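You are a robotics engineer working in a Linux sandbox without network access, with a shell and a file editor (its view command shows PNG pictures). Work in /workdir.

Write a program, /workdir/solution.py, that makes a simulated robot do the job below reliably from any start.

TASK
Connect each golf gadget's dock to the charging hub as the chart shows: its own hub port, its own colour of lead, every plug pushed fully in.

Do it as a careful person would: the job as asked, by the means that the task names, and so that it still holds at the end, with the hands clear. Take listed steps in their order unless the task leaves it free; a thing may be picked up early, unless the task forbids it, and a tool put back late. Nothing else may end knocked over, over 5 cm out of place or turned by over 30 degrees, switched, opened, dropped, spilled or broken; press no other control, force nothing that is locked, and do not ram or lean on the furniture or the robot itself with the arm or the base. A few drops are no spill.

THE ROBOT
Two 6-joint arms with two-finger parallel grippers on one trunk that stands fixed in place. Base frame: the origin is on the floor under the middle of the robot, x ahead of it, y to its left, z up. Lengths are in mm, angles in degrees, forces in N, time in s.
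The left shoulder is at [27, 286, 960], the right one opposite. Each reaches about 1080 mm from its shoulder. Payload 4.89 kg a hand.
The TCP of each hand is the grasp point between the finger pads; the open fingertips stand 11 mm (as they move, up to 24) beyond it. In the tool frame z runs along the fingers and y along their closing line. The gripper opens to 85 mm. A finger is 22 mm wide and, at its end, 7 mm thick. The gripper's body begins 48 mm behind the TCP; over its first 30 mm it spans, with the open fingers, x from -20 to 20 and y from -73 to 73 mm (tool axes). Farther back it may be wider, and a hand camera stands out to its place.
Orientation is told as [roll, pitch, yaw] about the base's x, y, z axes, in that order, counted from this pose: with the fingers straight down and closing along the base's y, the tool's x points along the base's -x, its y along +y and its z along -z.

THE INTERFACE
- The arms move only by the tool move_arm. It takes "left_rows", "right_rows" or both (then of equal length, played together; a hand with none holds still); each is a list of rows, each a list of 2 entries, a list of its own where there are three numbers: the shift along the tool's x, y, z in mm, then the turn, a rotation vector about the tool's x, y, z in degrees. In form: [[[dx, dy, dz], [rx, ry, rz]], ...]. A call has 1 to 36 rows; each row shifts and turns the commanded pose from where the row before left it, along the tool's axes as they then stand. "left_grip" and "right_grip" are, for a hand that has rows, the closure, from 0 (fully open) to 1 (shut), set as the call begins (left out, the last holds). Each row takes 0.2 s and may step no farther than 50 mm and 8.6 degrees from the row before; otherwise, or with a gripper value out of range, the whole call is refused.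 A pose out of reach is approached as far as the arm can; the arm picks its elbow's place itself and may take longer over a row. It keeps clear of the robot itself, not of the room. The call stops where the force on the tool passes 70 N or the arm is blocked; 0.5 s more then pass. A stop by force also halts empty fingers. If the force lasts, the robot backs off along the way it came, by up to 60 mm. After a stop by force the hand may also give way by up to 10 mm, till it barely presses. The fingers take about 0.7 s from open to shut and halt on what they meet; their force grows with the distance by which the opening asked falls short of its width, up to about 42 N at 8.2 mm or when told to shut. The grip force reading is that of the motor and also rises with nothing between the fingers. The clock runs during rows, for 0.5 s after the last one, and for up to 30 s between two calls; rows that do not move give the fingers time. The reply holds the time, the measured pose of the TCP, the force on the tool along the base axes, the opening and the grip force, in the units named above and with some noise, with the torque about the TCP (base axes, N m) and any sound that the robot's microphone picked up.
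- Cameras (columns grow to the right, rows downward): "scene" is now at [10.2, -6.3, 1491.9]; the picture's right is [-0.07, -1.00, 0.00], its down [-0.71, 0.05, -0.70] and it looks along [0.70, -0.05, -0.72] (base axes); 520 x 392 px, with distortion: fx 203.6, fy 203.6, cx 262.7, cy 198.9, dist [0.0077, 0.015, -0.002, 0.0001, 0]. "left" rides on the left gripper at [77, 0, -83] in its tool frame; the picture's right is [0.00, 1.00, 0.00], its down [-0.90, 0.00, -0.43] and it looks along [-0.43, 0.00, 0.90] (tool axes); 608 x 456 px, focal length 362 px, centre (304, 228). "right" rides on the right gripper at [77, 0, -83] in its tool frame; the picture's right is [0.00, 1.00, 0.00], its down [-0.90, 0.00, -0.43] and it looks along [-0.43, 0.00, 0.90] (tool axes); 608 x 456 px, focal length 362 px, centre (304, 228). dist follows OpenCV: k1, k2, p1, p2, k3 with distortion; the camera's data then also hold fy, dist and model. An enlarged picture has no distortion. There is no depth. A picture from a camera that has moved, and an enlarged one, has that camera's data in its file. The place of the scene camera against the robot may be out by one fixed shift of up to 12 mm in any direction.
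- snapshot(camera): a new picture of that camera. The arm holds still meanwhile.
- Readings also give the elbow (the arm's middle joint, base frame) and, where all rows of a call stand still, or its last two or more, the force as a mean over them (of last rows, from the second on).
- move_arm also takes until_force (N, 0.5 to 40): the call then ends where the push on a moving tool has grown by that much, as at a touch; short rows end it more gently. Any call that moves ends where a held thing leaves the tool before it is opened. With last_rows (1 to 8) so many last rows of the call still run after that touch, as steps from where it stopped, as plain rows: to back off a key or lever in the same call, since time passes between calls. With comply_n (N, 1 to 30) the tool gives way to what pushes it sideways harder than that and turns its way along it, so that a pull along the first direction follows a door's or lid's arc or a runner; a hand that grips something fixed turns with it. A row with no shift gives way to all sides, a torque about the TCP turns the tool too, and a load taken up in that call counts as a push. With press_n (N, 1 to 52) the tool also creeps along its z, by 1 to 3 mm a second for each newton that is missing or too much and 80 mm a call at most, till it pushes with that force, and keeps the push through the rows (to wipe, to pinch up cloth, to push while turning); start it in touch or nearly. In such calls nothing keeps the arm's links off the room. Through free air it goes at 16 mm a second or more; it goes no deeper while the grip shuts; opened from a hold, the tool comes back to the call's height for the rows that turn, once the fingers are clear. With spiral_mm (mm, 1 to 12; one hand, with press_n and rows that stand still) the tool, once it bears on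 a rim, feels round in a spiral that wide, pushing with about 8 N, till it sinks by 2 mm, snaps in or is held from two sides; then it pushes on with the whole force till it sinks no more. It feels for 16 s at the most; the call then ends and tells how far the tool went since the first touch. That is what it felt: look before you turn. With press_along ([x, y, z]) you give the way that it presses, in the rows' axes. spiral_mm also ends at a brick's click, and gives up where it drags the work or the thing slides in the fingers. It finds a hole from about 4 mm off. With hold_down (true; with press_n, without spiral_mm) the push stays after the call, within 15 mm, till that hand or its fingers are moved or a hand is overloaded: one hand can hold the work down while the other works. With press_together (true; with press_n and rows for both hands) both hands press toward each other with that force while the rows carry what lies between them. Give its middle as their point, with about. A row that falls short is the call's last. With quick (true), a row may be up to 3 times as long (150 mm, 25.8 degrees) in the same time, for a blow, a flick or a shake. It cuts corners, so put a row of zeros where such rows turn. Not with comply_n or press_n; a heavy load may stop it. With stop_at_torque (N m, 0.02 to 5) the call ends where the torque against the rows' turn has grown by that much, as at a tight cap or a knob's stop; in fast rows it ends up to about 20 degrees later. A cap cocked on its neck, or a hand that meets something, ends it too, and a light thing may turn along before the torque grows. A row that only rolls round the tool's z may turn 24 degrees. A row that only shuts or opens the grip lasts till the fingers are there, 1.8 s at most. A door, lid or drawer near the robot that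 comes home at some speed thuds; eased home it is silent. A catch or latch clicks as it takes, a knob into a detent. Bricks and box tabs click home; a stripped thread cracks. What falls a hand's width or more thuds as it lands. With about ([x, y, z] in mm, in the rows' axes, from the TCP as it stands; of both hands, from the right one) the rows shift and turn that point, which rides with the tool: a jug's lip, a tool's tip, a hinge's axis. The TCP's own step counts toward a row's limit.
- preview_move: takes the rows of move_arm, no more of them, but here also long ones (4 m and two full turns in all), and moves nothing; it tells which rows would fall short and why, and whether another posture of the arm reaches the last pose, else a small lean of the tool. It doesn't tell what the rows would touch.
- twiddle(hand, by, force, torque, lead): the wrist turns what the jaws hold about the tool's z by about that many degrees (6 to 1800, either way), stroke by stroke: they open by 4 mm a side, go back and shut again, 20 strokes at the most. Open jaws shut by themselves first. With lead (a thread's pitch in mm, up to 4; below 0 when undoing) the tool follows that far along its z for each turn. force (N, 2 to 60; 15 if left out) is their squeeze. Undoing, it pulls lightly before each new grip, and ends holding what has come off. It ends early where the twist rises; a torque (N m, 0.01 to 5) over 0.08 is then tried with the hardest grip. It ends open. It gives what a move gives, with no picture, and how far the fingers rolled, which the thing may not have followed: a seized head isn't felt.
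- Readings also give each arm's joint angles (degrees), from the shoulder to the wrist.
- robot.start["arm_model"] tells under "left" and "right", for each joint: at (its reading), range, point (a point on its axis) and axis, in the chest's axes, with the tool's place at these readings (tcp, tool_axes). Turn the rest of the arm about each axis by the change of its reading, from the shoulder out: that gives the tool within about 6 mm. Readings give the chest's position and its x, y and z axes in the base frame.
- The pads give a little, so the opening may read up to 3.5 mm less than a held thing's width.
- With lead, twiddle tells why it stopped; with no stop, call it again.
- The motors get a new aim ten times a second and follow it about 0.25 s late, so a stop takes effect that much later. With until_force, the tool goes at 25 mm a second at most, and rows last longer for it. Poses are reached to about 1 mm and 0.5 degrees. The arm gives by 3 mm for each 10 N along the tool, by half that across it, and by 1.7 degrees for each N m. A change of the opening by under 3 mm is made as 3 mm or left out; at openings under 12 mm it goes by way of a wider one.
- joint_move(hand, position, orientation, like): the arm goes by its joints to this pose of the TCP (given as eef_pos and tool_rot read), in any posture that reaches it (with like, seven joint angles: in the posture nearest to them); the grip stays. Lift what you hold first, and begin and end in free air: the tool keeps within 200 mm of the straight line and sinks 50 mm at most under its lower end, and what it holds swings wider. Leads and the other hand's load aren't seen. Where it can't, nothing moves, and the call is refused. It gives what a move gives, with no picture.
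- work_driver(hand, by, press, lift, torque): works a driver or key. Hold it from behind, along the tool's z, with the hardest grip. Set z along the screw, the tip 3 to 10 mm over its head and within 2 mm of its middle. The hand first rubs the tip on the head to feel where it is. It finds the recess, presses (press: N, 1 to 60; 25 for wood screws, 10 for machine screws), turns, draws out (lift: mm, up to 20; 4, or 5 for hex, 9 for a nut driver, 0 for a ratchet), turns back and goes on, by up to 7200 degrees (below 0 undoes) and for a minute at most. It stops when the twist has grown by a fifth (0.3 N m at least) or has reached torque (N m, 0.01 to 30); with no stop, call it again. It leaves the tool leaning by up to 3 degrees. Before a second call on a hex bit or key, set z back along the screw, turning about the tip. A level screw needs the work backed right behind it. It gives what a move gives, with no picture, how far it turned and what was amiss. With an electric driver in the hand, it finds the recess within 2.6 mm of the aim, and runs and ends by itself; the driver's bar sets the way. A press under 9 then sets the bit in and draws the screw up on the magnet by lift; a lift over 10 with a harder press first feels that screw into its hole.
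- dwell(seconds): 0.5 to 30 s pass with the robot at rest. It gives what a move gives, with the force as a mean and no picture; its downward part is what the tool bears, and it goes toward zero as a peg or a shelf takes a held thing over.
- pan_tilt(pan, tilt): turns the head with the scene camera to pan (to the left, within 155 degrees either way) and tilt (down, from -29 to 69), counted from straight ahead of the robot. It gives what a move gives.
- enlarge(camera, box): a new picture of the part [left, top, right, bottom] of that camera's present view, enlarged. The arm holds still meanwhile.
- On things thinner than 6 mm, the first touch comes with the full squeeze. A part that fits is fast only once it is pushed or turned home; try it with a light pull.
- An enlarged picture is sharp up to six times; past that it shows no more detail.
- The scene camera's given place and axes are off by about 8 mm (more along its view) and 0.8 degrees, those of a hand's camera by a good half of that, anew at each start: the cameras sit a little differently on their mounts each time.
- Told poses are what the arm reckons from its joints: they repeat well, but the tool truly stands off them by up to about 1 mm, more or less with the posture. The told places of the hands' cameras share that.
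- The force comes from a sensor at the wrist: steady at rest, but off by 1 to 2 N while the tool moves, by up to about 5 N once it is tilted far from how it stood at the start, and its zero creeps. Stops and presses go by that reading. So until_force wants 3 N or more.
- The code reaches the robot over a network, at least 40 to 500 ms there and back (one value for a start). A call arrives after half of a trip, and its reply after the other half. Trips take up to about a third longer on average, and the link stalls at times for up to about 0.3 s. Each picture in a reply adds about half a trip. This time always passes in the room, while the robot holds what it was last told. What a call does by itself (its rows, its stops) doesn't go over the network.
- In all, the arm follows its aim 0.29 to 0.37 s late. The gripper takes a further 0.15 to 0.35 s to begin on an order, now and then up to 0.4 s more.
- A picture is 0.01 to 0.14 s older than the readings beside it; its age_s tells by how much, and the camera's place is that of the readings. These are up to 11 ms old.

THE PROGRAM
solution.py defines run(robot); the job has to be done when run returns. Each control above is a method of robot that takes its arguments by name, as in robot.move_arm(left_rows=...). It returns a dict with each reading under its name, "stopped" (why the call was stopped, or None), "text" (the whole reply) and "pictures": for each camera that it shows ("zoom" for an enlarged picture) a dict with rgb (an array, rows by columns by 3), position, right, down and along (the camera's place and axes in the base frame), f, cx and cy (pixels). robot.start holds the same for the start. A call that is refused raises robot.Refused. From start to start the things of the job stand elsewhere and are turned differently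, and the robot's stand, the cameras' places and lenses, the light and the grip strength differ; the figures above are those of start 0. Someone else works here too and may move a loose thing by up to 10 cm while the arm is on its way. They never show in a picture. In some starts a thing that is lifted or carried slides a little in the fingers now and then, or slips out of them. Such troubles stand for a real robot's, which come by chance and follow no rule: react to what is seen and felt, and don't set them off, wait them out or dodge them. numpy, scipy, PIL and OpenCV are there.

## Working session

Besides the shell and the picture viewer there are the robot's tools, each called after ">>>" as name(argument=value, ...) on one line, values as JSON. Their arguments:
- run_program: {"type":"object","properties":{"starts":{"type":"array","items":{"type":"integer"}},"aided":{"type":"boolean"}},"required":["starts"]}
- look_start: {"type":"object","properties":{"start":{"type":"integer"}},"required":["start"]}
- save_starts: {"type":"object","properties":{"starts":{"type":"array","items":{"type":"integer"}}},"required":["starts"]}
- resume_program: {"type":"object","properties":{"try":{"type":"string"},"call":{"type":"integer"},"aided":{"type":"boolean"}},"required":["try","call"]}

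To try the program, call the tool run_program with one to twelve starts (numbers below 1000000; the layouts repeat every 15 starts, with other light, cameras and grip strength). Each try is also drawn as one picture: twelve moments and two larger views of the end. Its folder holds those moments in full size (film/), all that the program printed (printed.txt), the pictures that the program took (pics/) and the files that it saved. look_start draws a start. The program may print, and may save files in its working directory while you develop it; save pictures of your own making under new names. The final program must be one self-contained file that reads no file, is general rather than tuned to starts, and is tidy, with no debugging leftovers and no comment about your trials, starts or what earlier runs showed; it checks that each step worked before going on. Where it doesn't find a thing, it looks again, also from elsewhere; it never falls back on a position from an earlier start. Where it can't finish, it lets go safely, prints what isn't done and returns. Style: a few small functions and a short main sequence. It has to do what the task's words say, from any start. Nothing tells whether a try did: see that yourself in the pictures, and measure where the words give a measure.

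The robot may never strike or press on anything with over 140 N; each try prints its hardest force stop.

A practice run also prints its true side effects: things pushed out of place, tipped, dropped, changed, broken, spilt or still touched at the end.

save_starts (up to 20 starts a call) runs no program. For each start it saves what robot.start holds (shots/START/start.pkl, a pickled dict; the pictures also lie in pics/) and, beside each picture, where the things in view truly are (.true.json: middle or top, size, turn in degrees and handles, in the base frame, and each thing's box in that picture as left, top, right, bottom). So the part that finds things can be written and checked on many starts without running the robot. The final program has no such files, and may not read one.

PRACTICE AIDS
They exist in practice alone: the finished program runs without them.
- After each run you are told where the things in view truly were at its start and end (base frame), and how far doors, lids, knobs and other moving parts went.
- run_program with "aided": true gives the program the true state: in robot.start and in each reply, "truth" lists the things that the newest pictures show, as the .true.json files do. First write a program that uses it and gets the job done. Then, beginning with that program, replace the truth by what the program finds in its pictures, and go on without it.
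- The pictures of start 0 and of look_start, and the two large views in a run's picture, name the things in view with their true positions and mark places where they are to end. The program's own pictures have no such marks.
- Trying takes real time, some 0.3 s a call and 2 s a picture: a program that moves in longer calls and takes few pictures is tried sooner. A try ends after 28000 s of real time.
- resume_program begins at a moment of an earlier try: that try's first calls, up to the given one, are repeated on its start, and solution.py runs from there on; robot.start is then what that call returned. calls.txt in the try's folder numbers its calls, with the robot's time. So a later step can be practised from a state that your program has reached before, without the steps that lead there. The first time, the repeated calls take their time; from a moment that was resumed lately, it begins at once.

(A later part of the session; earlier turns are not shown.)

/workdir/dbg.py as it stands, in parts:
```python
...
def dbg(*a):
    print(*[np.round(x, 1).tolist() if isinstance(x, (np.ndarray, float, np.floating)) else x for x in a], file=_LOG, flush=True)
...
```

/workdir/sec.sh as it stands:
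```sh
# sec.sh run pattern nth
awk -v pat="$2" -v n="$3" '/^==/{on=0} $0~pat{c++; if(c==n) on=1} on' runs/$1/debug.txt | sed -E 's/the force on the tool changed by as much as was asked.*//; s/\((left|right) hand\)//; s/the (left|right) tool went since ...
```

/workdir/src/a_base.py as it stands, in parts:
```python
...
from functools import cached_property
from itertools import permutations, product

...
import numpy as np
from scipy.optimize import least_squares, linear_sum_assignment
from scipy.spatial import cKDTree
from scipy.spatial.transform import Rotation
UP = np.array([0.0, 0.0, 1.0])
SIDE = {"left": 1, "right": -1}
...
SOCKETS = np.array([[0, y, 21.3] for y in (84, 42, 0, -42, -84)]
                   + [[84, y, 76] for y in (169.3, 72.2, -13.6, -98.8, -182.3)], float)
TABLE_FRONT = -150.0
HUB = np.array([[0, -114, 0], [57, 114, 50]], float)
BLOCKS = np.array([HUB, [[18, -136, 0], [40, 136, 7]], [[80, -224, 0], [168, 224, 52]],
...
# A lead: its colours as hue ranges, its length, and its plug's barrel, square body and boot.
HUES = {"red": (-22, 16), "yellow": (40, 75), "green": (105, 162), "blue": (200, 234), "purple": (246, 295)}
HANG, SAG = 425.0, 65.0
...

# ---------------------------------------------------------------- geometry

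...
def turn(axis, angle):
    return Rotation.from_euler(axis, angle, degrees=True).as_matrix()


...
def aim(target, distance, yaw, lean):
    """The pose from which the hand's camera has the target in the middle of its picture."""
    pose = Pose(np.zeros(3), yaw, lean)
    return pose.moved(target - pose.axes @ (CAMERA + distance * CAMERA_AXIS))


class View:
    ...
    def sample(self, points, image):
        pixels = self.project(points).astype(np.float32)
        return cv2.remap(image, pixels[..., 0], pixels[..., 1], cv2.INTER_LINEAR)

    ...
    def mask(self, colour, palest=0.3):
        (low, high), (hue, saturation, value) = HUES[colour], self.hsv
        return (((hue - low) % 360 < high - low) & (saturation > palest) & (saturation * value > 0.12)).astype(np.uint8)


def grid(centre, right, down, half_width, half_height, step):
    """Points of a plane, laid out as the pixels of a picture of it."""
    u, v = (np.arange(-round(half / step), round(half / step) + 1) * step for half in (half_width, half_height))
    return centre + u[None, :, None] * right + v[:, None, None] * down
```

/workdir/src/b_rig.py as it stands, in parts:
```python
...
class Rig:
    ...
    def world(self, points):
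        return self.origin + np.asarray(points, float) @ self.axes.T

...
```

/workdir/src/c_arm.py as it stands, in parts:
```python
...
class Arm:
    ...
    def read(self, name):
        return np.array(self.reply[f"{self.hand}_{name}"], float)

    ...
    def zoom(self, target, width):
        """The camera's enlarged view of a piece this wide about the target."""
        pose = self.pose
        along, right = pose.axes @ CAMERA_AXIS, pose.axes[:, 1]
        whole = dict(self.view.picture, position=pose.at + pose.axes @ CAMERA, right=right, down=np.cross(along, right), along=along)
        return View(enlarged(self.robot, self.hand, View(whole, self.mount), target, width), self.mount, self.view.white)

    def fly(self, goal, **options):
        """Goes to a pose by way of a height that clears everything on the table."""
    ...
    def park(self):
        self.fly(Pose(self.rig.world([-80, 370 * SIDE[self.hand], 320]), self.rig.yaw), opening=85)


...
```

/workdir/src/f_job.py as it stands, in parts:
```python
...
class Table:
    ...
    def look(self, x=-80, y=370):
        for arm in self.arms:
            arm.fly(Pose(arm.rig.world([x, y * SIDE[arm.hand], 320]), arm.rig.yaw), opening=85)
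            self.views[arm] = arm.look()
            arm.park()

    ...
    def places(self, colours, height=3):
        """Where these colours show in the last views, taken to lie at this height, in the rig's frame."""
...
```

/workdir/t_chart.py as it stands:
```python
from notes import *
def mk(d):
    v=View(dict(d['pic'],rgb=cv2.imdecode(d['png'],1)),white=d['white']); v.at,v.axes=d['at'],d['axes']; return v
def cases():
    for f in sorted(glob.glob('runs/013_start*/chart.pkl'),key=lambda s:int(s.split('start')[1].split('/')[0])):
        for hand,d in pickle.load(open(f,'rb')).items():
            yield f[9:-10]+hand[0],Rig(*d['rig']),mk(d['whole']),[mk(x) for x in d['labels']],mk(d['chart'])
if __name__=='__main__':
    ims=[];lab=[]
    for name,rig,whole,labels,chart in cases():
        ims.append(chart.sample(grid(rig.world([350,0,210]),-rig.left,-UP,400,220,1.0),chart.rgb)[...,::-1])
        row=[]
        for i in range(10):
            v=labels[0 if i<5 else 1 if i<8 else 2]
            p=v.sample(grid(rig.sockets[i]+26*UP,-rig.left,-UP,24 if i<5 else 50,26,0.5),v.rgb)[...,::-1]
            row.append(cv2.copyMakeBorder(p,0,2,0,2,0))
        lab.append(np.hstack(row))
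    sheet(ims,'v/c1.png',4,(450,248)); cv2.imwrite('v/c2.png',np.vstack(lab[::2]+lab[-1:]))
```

View /workdir/v/c1.png

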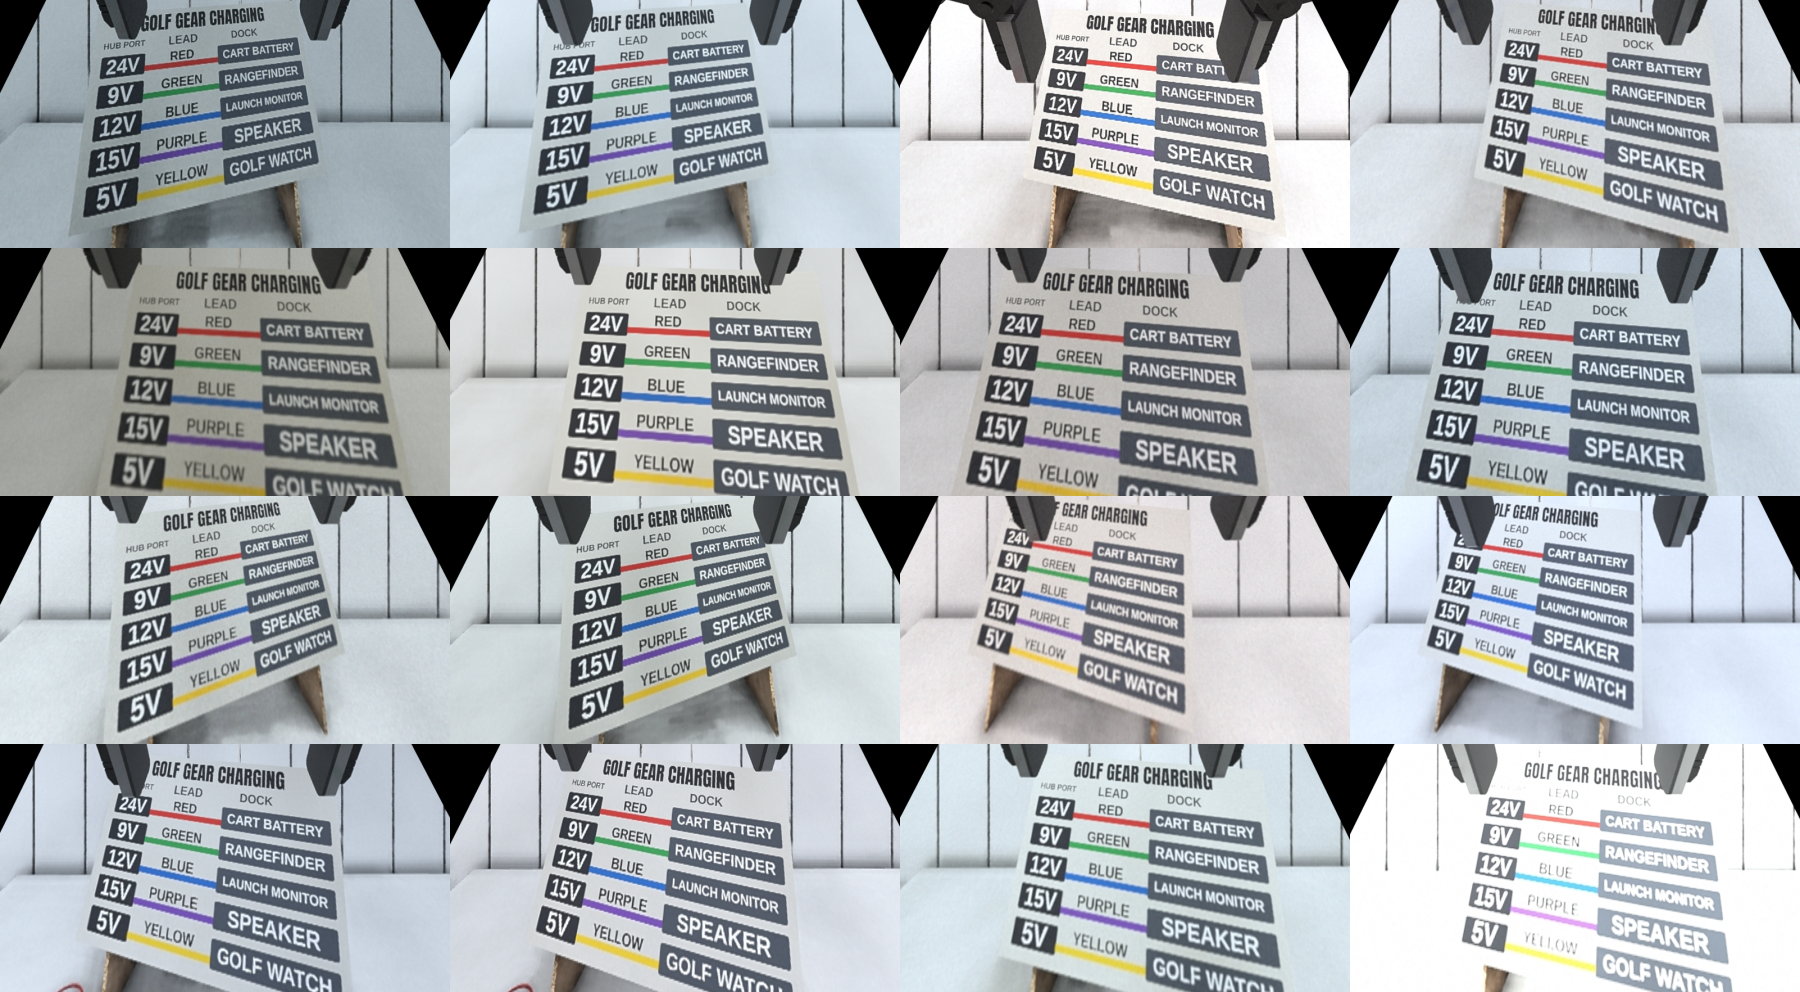

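View /workdir/v/c2.png

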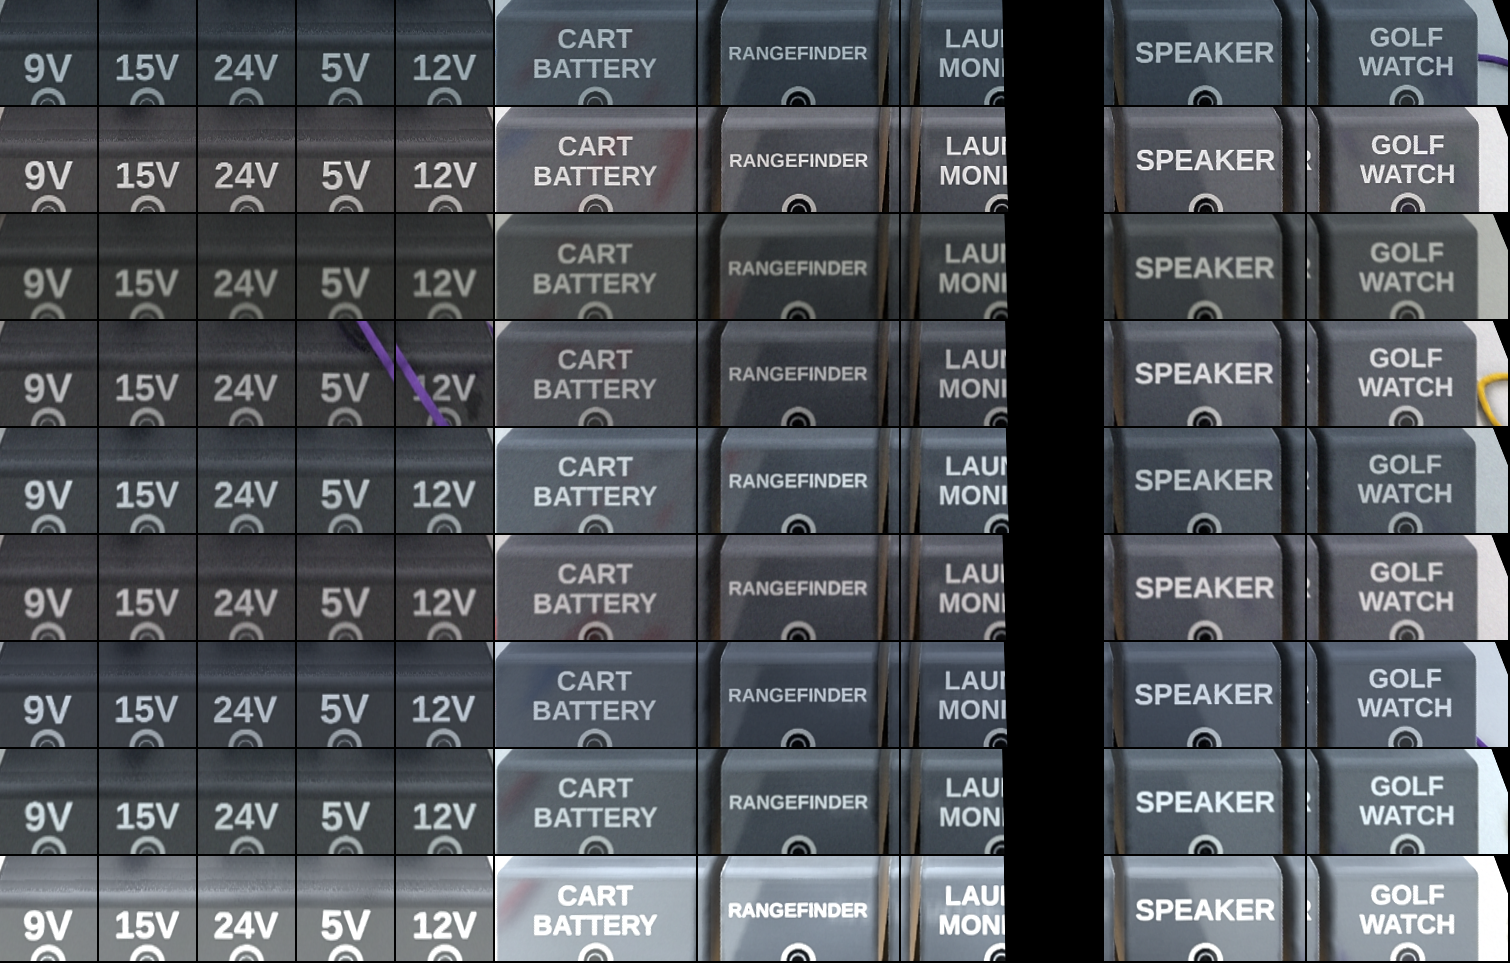

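```bash
cd /workdir && git init -q 2>/dev/null; git add -A src dbg.py 2>/dev/null; git commit -qm "run 011 state" 2>/dev/null
mv src/f_job.py src/g_job.py; mv src/e_hold.py src/f_hold.py; mv src/d_plug.py src/e_plug.py
cat > src/d_chart.py <<'EOF'
# ---------------------------------------------------------------- reading the chart

def lettering(patch):
    """The light letters on a dark label, their lines set side by side, as a vector that can be compared."""
    _, ink = cv2.threshold(patch, 0, 1, cv2.THRESH_OTSU)
    marks, _ = ndimage.label(ink)
    sizes = np.bincount(marks.ravel())
    sizes[np.r_[0, marks[0], marks[-1], marks[:, 0], marks[:, -1]]] = 0
    letters = sizes[marks] > 25
    lines = [np.zeros((24, 1))]
    for rows, in ndimage.find_objects(ndimage.label(letters.any(axis=1))[0]):
        columns = np.flatnonzero(letters[rows].any(axis=0))
        line = letters[rows, columns[0]:columns[-1] + 1].astype(float)
        if len(line) > 9:
            lines.append(np.pad(cv2.resize(line, (24 * line.shape[1] // len(line) + 1, 24)), ((0, 0), (4, 4))))
    text = ndimage.gaussian_filter(cv2.resize(np.hstack(lines)[:, 5:-4] if lines[1:] else lines[0], (120, 24)), 1.5)
    text = (text - text.mean(axis=1, keepdims=True)).ravel()
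    return text / (np.linalg.norm(text) + 1e-9)


def socket_label(view, rig, socket):
    """The lettering above a socket."""
    rise, half_width, half_height = (19, 20, 10) if socket in PORTS else (26, 39, 17)
    points = grid(rig.sockets[socket] + rise * UP, -rig.left, -UP, half_width, half_height, 0.4)
    return lettering(view.sample(points, view.rgb.min(axis=2)))


def chart_line(view, colour):
    """The two ends of the longest straight bar of this colour, from left to right as the robot sees it, or None."""
    for shape in sorted(cv2.findContours(view.mask(colour), cv2.RETR_LIST, cv2.CHAIN_APPROX_NONE)[0], key=len, reverse=True):
        middle, (length, width), angle = cv2.minAreaRect(shape)
        if length < width:
            length, width, angle = width, length, angle + 90
        if length > max(30, 5 * width) and cv2.contourArea(shape) > 0.55 * length * width:
            ends = middle + np.outer([-0.5, 0.5], length * turn("z", angle)[:2, 0])
            return ends[np.argsort(-ends[:, 0])]
    return None


def chart_rows(view):
    """{colour: the lettering at the left and at the right end of its line}, if a hand's picture shows every line."""
    lines = {colour: chart_line(view, colour) for colour in HUES}
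    if any(ends is None for ends in lines.values()):
        return None
    order = sorted(lines, key=lambda colour: -lines[colour][:, 1].mean())
    flat = np.array([(end, row) for row in range(len(order)) for end in (0, 1)], float)
    warp, _ = cv2.findHomography(flat, np.vstack([lines[colour] for colour in order]))

    def label(row, start, stop):
        points = np.dstack(np.meshgrid(np.arange(start, stop, 1 / 200), row + np.arange(-0.52, 0.48, 1 / 80)))
        pixels = cv2.perspectiveTransform(points, warp).astype(np.float32)
        return lettering(cv2.remap(view.rgb.min(axis=2), pixels, None, cv2.INTER_CUBIC))

    return {colour: (label(row, -0.65, 0.05), label(row, 0.95, 2.35)) for row, colour in enumerate(order)}


def match_labels(wanted, sockets, labels):
    """For each wanted lettering the socket that bears it, or None unless one pairing is clearly the best."""
    ranked = sorted((sum(text @ labels[s] for text, s in zip(wanted, pairing)), pairing) for pairing in permutations(sockets))
    (second, _), (best, pairing) = ranked[-2:]
    dbg("match", round(best, 2), round(best - second, 2), pairing)
    return pairing if best > 0.55 * len(wanted) and best - second > 0.1 else None


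def read_chart(arms):
    """{colour: (hub port, dock socket)} as the chart has it. Each hand tries from several places."""
    for (y, height, lean), arm in product(((0, 320, 30), (90, 360, 36), (-60, 280, 22)), arms):
        rig, labels = arm.rig, {}
        arm.fly(aim(rig.world([84, SIDE[arm.hand] * y / 3, 110]), 380, rig.yaw, lean), opening=85)
        arm.look()
        for socket, place in enumerate(rig.sockets):
            labels[socket] = socket_label(arm.zoom(place + 20 * UP, 150), rig, socket)
        arm.fly(aim(rig.world([350, SIDE[arm.hand] * y, height]), 480, rig.yaw, lean))
        rows = chart_rows(arm.look())
        arm.park()
        ends = rows and [match_labels(texts, sockets, labels) for texts, sockets in zip(zip(*rows.values()), (PORTS, DOCKS))]
        if ends and all(ends):
            return dict(zip(rows, zip(*ends)))
    raise NotFound("the chart could not be read")


def in_order(wiring):
    """The wiring in the order in which the fewest cords hang from a dock over a port that is still empty."""
    def hindrance(order):
        return sum(max(60 - abs(SOCKETS[wiring[first][1], 1] - SOCKETS[wiring[later][0], 1]), 0)
                   for first, later in combinations(order, 2))

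    return {colour: wiring[colour] for colour in min(permutations(wiring), key=hindrance)}


EOF
python3 - <<'EOF'
import re
p='/workdir/src/a_base.py'; s=open(p).read()
s=s.replace("from itertools import permutations, product","from itertools import combinations, permutations, product")
s=s.replace("from scipy.optimize import least_squares, linear_sum_assignment\n","from scipy import ndimage\nfrom scipy.optimize import least_squares\n")
s=s.replace("TABLE_FRONT = -150.0\n","PORTS, DOCKS = range(5), range(5, 10)\nTABLE_FRONT = -150.0\n")
s=s.replace('"green": (105, 162), "blue": (200, 234), "purple": (246, 295)','"green": (100, 165), "blue": (180, 234), "purple": (246, 308)')
s=s.replace("# ---------------------------------------------------------------- geometry",'class NotFound(Exception):\n    """Something that the job cannot go on without was not found."""\n\n\n# ---------------------------------------------------------------- geometry')
open(p,'w').write(s)
EOF
cat > t_chart2.py <<'EOF'
from t_chart import *
import notes
notes.dbg=lambda *a: print('   ',*a,end='')
ims=[]
for name,rig,whole,labels,chart in cases():
    print(name,end=' ')
    L={i:socket_label(labels[0 if i<5 else 1 if i<7 else 2] if i!=7 else whole,rig,i) for i in range(10)}
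    rows=chart_rows(chart)
    if rows is None: print('none',{c:chart_line(chart,c) is not None for c in HUES}); continue
    e=[match_labels(t,s,L) for t,s in zip(zip(*rows.values()),(PORTS,DOCKS))]
    print(list(rows))
    show=lambda v: np.clip(v.reshape(24,120)*4000+100,0,255).astype(np.uint8)
    ims.append(np.vstack([np.hstack([show(L[i]) for i in (2,0,4,1,3,5,6,7,8,9)]),np.hstack([show(r[0]) for r in rows.values()]+[show(r[1]) for r in rows.values()]),np.zeros((4,1200),np.uint8)]))
cv2.imwrite('v/c3.png',np.vstack(ims))
print(in_order({"red": (2, 5), "green": (0, 6), "blue": (4, 7), "purple": (1, 8), "yellow": (3, 9)}))
EOF
python3 t_chart2.py
```

```text
start0l     match 4.87 0.22 (2, 0, 4, 1, 3)    match 4.48 1.46 (5, 6, 7, 8, 9)['red', 'green', 'blue', 'purple', 'yellow']
start0r     match 4.72 0.2 (2, 0, 4, 1, 3)    match 4.4 1.42 (5, 6, 7, 8, 9)['red', 'green', 'blue', 'purple', 'yellow']
start1l     match 4.83 0.24 (2, 0, 4, 1, 3)    match 3.53 0.61 (5, 6, 7, 8, 9)['red', 'green', 'blue', 'purple', 'yellow']
start1r     match 4.8 0.23 (2, 0, 4, 1, 3)    match 4.49 1.45 (5, 6, 7, 8, 9)['red', 'green', 'blue', 'purple', 'yellow']
start3l     match 4.82 0.2 (2, 0, 4, 1, 3)    match 4.57 1.51 (5, 6, 7, 8, 9)['red', 'green', 'blue', 'purple', 'yellow']
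start3r     match 4.82 0.2 (2, 0, 4, 1, 3)    match 4.44 1.34 (5, 6, 7, 8, 9)['red', 'green', 'blue', 'purple', 'yellow']
start7l     match 4.64 0.24 (2, 0, 4, 1, 3)    match 4.51 1.47 (5, 6, 7, 8, 9)['red', 'green', 'blue', 'purple', 'yellow']
start7r     match 4.7 0.17 (2, 0, 4, 1, 3)    match 4.66 1.47 (5, 6, 7, 8, 9)['red', 'green', 'blue', 'purple', 'yellow']
start9l     match 4.81 0.19 (2, 0, 4, 1, 3)    match 4.51 1.31 (5, 6, 7, 8, 9)['red', 'green', 'blue', 'purple', 'yellow']
start9r     match 4.89 0.2 (2, 0, 4, 1, 3)    match 4.47 1.47 (5, 6, 7, 8, 9)['red', 'green', 'blue', 'purple', 'yellow']
start12l     match 4.54 0.18 (2, 0, 4, 1, 3)    match 4.59 1.47 (5, 6, 7, 8, 9)['red', 'green', 'blue', 'purple', 'yellow']
start12r     match 4.14 0.2 (2, 0, 4, 1, 3)    match 4.57 1.44 (5, 6, 7, 8, 9)['red', 'green', 'blue', 'purple', 'yellow']
start13l     match 4.84 0.19 (2, 0, 4, 1, 3)    match 4.47 1.43 (5, 6, 7, 8, 9)['red', 'green', 'blue', 'purple', 'yellow']
start13r     match 4.86 0.19 (2, 0, 4, 1, 3)    match 4.59 1.46 (5, 6, 7, 8, 9)['red', 'green', 'blue', 'purple', 'yellow']
start14l     match 4.76 0.19 (2, 0, 4, 1, 3)    match 4.56 1.52 (5, 6, 7, 8, 9)['red', 'green', 'blue', 'purple', 'yellow']
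start14r none {'red': True, 'yellow': True, 'green': True, 'blue': True, 'purple': False}
{'red': (2, 5), 'yellow': (3, 9), 'blue': (4, 7), 'purple': (1, 8), 'green': (0, 6)}
```

View /workdir/v/c3.png

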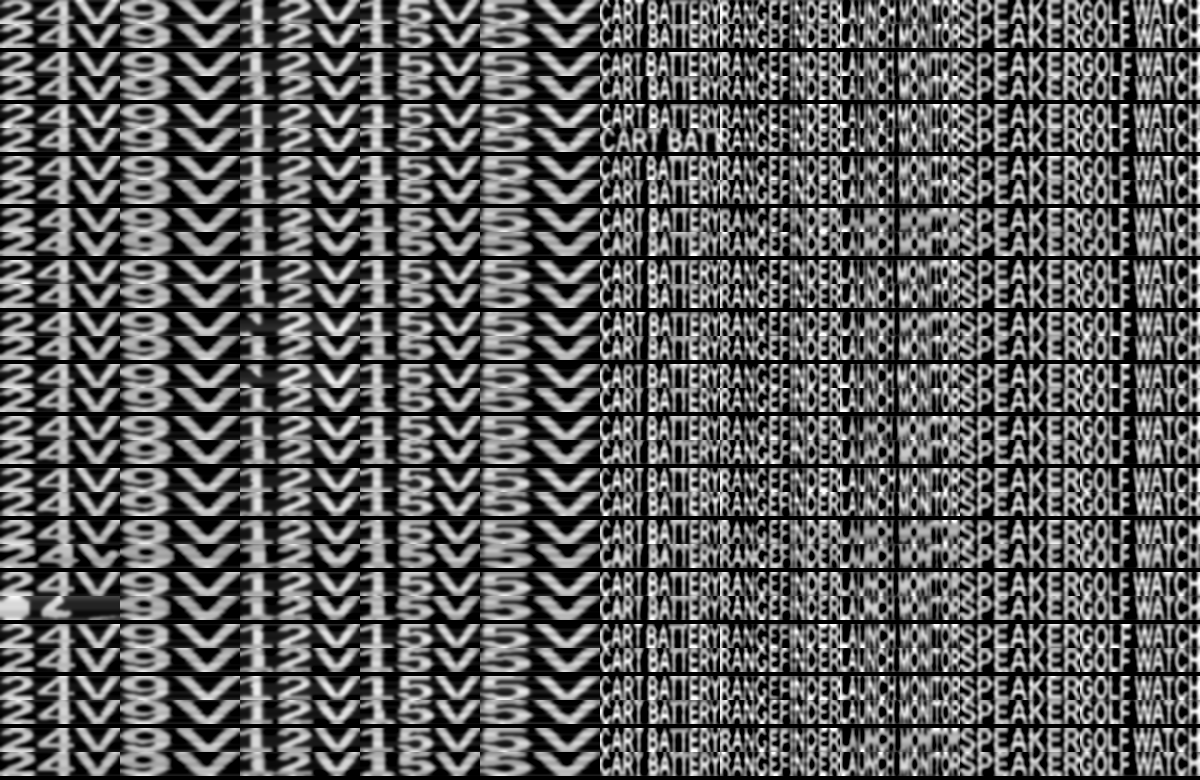

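```bash
cd /workdir && cat > t_c3.py <<'EOF'
from t_chart import *
for name,rig,whole,labels,chart in cases():
    if name=='start14r':
        m=chart.mask('purple'); print(m.sum(), chart.white)
        h,s,v=chart.hsv; k=(s>0.2)&(v>0.6); print(np.histogram(h[k],bins=np.arange(0,361,15))[0])
        im=chart.rgb.copy(); im2=im.copy(); im2[m>0]=(0,0,0)
        a=np.hstack([im,im2])[::-1,::-1,::-1]
        w=whole.rgb.copy(); w2=w.copy(); w2[whole.mask('purple')>0]=(0,0,0)
        cv2.imwrite('v/c4.png',np.vstack([a,np.hstack([w,w2])[::-1,::-1,::-1]]))
EOF
python3 t_c3.py; grep "over hub" runs/011_start14/debug.txt runs/011_start7/debug.txt runs/011_start5/debug.txt
```

```text
193 [255. 255. 255.]
[ 574  220  277  401  361    0    0    0    0  538    5    0  915  193 2216    0    0   12   36  330    0    0    0   13]
runs/011_start14/debug.txt:over hub red 0
runs/011_start14/debug.txt:over hub yellow 0
runs/011_start14/debug.txt:over hub blue 0
runs/011_start14/debug.txt:over hub purple 0
runs/011_start14/debug.txt:over hub green 0
runs/011_start7/debug.txt:over hub red 0
runs/011_start7/debug.txt:over hub yellow 0
runs/011_start7/debug.txt:over hub blue 0
runs/011_start7/debug.txt:over hub purple 128
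runs/011_start7/debug.txt:over hub green 0
runs/011_start5/debug.txt:over hub red 0
runs/011_start5/debug.txt:over hub yellow 0
runs/011_start5/debug.txt:over hub blue 0
runs/011_start5/debug.txt:over hub purple 0
runs/011_start5/debug.txt:over hub green 0
```

View /workdir/v/c4.png

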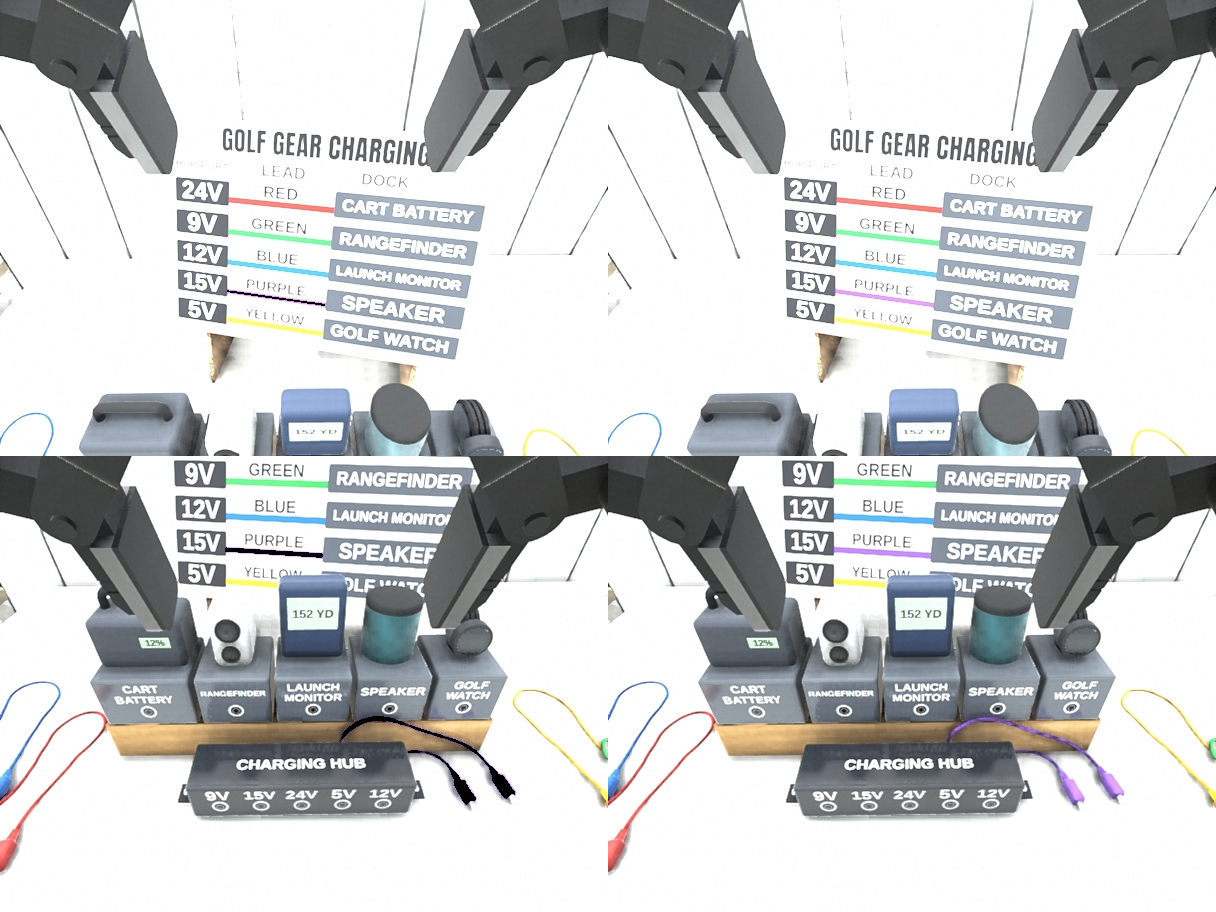

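```bash
cd /workdir && sed -i 's/if length > max(30, 5 \* width) and cv2.contourArea(shape) > 0.55 \* length \* width:/if length > max(30, 6 * width):/; s/best - second > 0.1 /best - second > 0.08 /' src/d_chart.py && python3 t_chart2.py | tail -3; grep -h -E "^\[7|^\[8|^\[6" runs/011_start*/debug.txt runs/013_start*/debug.txt; cat t_st2.py; sh sec.sh 011_start5 "== purple 1" 1 230 | head -30
```

```text
start14l     match 4.76 0.19 (2, 0, 4, 1, 3)    match 4.56 1.52 (5, 6, 7, 8, 9)['red', 'green', 'blue', 'purple', 'yellow']
start14r     match 4.69 0.18 (2, 0, 4, 1, 3)    match 4.54 1.47 (5, 6, 7, 8, 9)['red', 'green', 'blue', 'purple', 'yellow']
{'red': (2, 5), 'yellow': (3, 9), 'blue': (4, 7), 'purple': (1, 8), 'green': (0, 6)}
[739.5, 44.1, 740.5] -0.1 [-1.9, 2.5, -4.1, 0.0, -0.3, 0.1]
[740.8, 44.3, 738.9] -0.0 [-1.9, 0.7, -2.0, 0.1, 0.1, 0.0]
[741.2, 43.6, 740.9] -0.0 [-3.2, -0.4, 0.5, -0.2, 0.4, 0.2]
[740.2, 43.4, 737.7] -0.2 [1.3, 0.8, 1.6, -0.0, -0.2, 0.2]
[740.9, 43.6, 741.5] 0.0 [-2.6, -1.1, -4.0, -0.1, 0.7, 0.1]
[740.2, 43.9, 739.0] -0.1 [0.2, 3.3, -4.2, -0.2, -0.4, 0.5]
[740.2, 43.6, 740.0] -0.3 [-1.0, -3.1, -4.7, 0.4, -0.2, -0.2]
[740.5, 43.5, 739.4] -0.1 [2.2, -1.9, 0.9, -0.2, -0.0, 0.2]
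[741.2, 43.1, 741.0] -0.1 [2.1, 1.5, 9.2, 0.0, -0.3, 0.4]
[741.0, 43.4, 738.8] 0.0 [-1.6, 6.4, 4.5, -0.3, -0.4, -0.1]
[740.8, 43.2, 740.3] 0.1 [-7.1, 2.2, 6.3, 0.3, 0.0, -0.0]
[739.9, 44.2, 737.3] 0.3 [-6.8, -2.8, 8.3, 0.0, 1.0, -0.4]
[739.6, 43.6, 740.6] -0.2 [-2.6, 2.0, -4.1, -0.1, -0.3, 0.2]
[740.6, 44.0, 738.1] -0.1 [-2.1, -0.1, -1.8, 0.1, 0.1, 0.1]
[789.7, -56.1, 740.5] -0.1 [4.4, 2.9, -3.3, 0.1, -0.6, 0.1]
[790.5, -55.6, 738.7] -0.0 [-1.8, 4.3, 2.8, 0.0, -0.2, 0.2]
[740.1, 43.9, 740.0] -0.1 [6.0, 4.6, -2.3, 0.1, 0.3, -0.0]
[740.2, 43.6, 739.2] -0.1 [-1.2, 1.9, -2.6, -0.1, 0.2, -0.2]
[740.4, -56.8, 740.4] -0.1 [2.3, -0.3, -5.6, 0.5, -0.7, -0.1]
[740.7, -55.8, 738.5] -0.1 [-4.9, -4.4, 3.8, 0.2, -0.2, 0.4]
[740.4, 44.0, 740.4] -0.2 [-1.2, -1.9, -3.8, -0.1, 0.5, 0.2]
[740.1, 43.6, 738.5] -0.1 [-0.0, 2.6, -4.2, -0.3, -0.4, 0.5]
[741.2, 43.2, 741.0] 0.0 [0.6, 6.1, 15.2, 0.4, -0.1, -0.1]
[740.0, 43.7, 738.4] -0.4 [2.9, -4.1, -4.4, 0.3, 0.1, 0.4]
[741.1, 43.7, 740.2] -0.2 [2.8, 0.5, 9.8, -0.0, -0.3, 0.4]
[740.5, 43.5, 738.5] -0.0 [-1.7, 6.0, 4.3, -0.2, -0.4, -0.1]
[740.6, 43.0, 739.1] -0.2 [-0.1, -2.8, 9.8, -0.1, -0.2, -0.1]
[740.3, 43.9, 738.7] 0.0 [-2.2, 1.9, 5.0, 0.5, -0.1, -0.1]
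exec(open('notes.py').read())
ims=[]
for r in ['runs/011_start11','runs/011_start0','runs/011_start14']:
    N=[n for n in load(r) if n['kind']=='hover']
    i=0
    while i<len(N):
        g=[N[i]]
        if i+1<len(N) and N[i+1]['n']==N[i]['n']: g.append(N[i+1])
        i+=len(g); n=g[0]; p=n['plug']
        if not n['truth']: continue
        t=min(n['truth'],key=lambda t:np.linalg.norm(p.middle-t['centre']))
        e=(p.along(-15.5)-t['centre'])@turn('z',p.yaw)
        # per-view error on the true plane
        pv=[]
        for m in g:
            v=m['view']; q=v.on_plane(v.project(p.along(-15.5)),np.array(t['centre'])+[0,0,0.4]); pv.append(((q-t['centre'])@turn('z',p.yaw))[:2].round(1))
        print(r[-2:],n['n'],n['colour'][0],len(g),e.round(1),'pitch',round(p.pitch),t['tilt']-90,'roll',round(p.roll),'yaw',round(wrap(p.yaw)),'lean',round(n['pose'].lean),'side',round((g[0]['view'].at-g[-1]['view'].at)@n['pose'].axes[:,1]),pv,[round(m['pic']['age_s'],2) for m in g])
        if abs(e[2])>3: ims+=[draw(m,mask=m['view'].mask(m['colour'])) for m in g]
sheet(ims[:12],'v/m1.png')
== purple 1
  #470 snapshot {'camera': 'left'}
  #471 snapshot {'camera': 'right'}
 choices [(34, [35.0, -209.0, 4.0], 172, 1.5, 1), (90, [35.0, -209.0, 4.0], 172, 1.5, None), (139, [44.0, -163.0, 4.0], 173, 5.0, None)]
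 take right [776.2, -166.3, 763.4] [150.5, 2.0, 0.0] 0
  #472 t=1679 r 27 ht_grip=0.68 [722.4, -261.9, 853.7] [-0.1, -2.1, 150.5] F [-0.6, -0.5, 0.1] w 26.7  
  #473 enlarge {'camera': 'right', 'box': [2, 124, 214, 283]}
  #474 t=1682 r 3 ht_grip=0.68 [775.8, -168.2, 843.2] [0.2, -1.8, 150.5] F [-0.6, -1.0, 0.4] w 26.7  
  #475 enlarge {'camera': 'right', 'box': [186, 129, 407, 295]}
   hover [31.6, -208.6, 4.8] [169.4, 0.0, -7.7] 0.9
      truth [774.0, -166.0, 746.0] 170.0 90 mine [773.3, -165.5, 744.3] 169.4
      truth [774.0, -166.0, 746.0] 170.0 90 mine [773.3, -165.5, 744.3] 169.4
  #476 t=1685 r 3  [774.1, -166.4, 801.8] [-2.1, -1.1, 147.6] F [-11.7, -6.1, 30.9] w 26.0  
  #477 t=1686 r 2  [774.2, -166.2, 800.3] [-2.5, -1.1, 147.5] F [-22.7, -10.0, 62.3] w 25.1  
  #478 t=1687 r 2  [775.5, -166.3, 797.5] [-3.5, -0.8, 147.5] F [-3.5, -3.7, 3.2] w 26.0 STOP ['stops so far: 1, the hardest at 82 N', 'row 2 : the force on the tool passed its limit at 82 N (the readings are from after the stop)'
  #479 t=1689 r 2  [774.3, -166.2, 793.0] [-0.6, -1.4, 147.4] F [-8.5, -4.5, 20.0] w 26.0  ['stops so far: 1, the hardest at 82 N']
  #480 t=1690 r 10 l_force=8 [774.4, -166.5, 792.8] [-2.0, -0.9, 147.7] F [-4.7, -2.2, 5.2] w 26.4 STOP ['stops so far: 1, the hardest at 82 N', "row 3 : 
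  #481 t=1693 r 3 ht_grip=0.68 [774.4, -166.7, 793.8] [-2.2, -0.9, 147.6] F [-2.5, -2.3, 3.9] w 26.4  ['stops so far: 1, the hardest at 82 N']
  #482 t=1697 r 3 l_force=20 [779.8, -166.5, 846.3] [-0.9, -1.4, 147.7] F [-0.5, -0.4, 0.5] w 26.7  ['stops so far: 1, the hardest at 82 N']
  #483 t=1703 r 27 ht_grip=0.0 [659.4, -325.7, 1059.0] [-0.1, 0.1, -0.3] F [-0.4, -0.5, -0.2] w 85.2  ['stops so far: 1, the hardest at 82 N']
```

```bash
cd /workdir && python3 - <<'EOF'
import glob,re,numpy as np
for d in sorted(glob.glob('runs/011_start*')):
    L=open(d+'/debug.txt').read().split('\n'); hand=None; R={'left':[],'right':[]}
    for i,l in enumerate(L):
        if l.startswith(' take'): hand=l.split()[1]
        if l.startswith('   hover') and 'truth' in L[i+1]:
            a,b=[eval(x) for x in re.findall(r'\[.*?\]',l)]
            t=L[i+1]; z=eval(re.findall(r'\[.*?\]',t)[0])[2]; tilt=int(t.split('mine')[0].split()[-1])
            R[hand].append(f"{a[2]-6.5:+.1f}/{b[1]:+.0f}"+('' if z==746 and tilt==90 else f"({z-746:.0f},{tilt-90})"))
    for h in R: print(d[-7:],h,' '.join(R[h]))
EOF
```

```text
_start0 left +0.5/-2 +0.1/-1 -0.9/-1 +0.1/-2(1,0) -0.1/-1 +0.2/-2
_start0 right +0.6/-2 -0.5/-1 +0.5/-3(1,-1) +1.4/-7(2,-4) +0.6/-6(2,-5) -5.4/+0 -1.3/-1 -0.1/-4(1,-1) -0.9/-3 +2.9/-19(5,-17) +0.3/-4(1,-2) +1.1/-6(2,-3)
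start11 left +1.0/+2 +1.9/-2(3,0) +0.0/-1 +0.0/-2 +1.2/-4(1,-3) +1.6/-12(3,-10) +1.6/-10(3,-8) +1.3/-9(2,-7) +1.9/-8(2,-6) -0.6/-3 +0.0/-2 +1.7/-12(3,-10)
start11 right -1.0/+0 -0.4/-1 +0.1/-1 -8.0/+8 -7.6/+12 +2.0/-1(3,0) +1.0/-8(2,-6)
start14 left +0.1/-1 +0.1/+1(1,3) +1.0/-1 -0.5/-3 +1.2/-1(1,0)
start14 right -2.0/-0 -0.2/-2 -1.6/+0 -0.5/+1 +7.1/+15 +0.1/+1 +0.6/+3 -1.6/+1 -2.1/-3 -1.1/+0 +0.1/-8(2,-5) -0.7/-2 +3.7/-8(4,-6)
_start5 left +0.2/-1 -0.7/-1 -0.6/-2 -1.6/-1 -0.6/-1
_start5 right -0.9/-1 +2.1/-12(3,-10) -0.8/-1 -0.6/-1 -0.7/-0 -0.7/-1 -0.3/-1 -0.8/-0 -0.8/-1 -0.4/-1 +1.0/-7(2,-6) +0.9/-5(2,-4) -1.7/+0 -1.7/-1 -0.1/-3(1,-1) -0.1/-2(1,0) -1.5/-1 -1.1/-3 -1.0/-2 +0.1/-4(1,-2)
_start7 left -3.0/-1 +0.5/-2 -0.9/-0 -0.2/-2
_start7 right +0.1/-2 -0.7/-1 -1.0/-0 +1.1/+5(2,7) +1.0/-8(2,-6) -0.2/-2 -0.1/-2 +0.8/-2 +0.3/-4(1,-1)
_start8 left -0.2/+0 +0.6/-1 -1.8/-2 +1.0/-3(1,-3) +1.5/-12(3,-10)
_start8 right +0.5/-2 -0.4/-1 -1.1/+5 -1.5/-1 +2.9/-13(3,-10) -0.8/-2 +0.6/-4(1,-1) +0.9/-7(3,-4)
```

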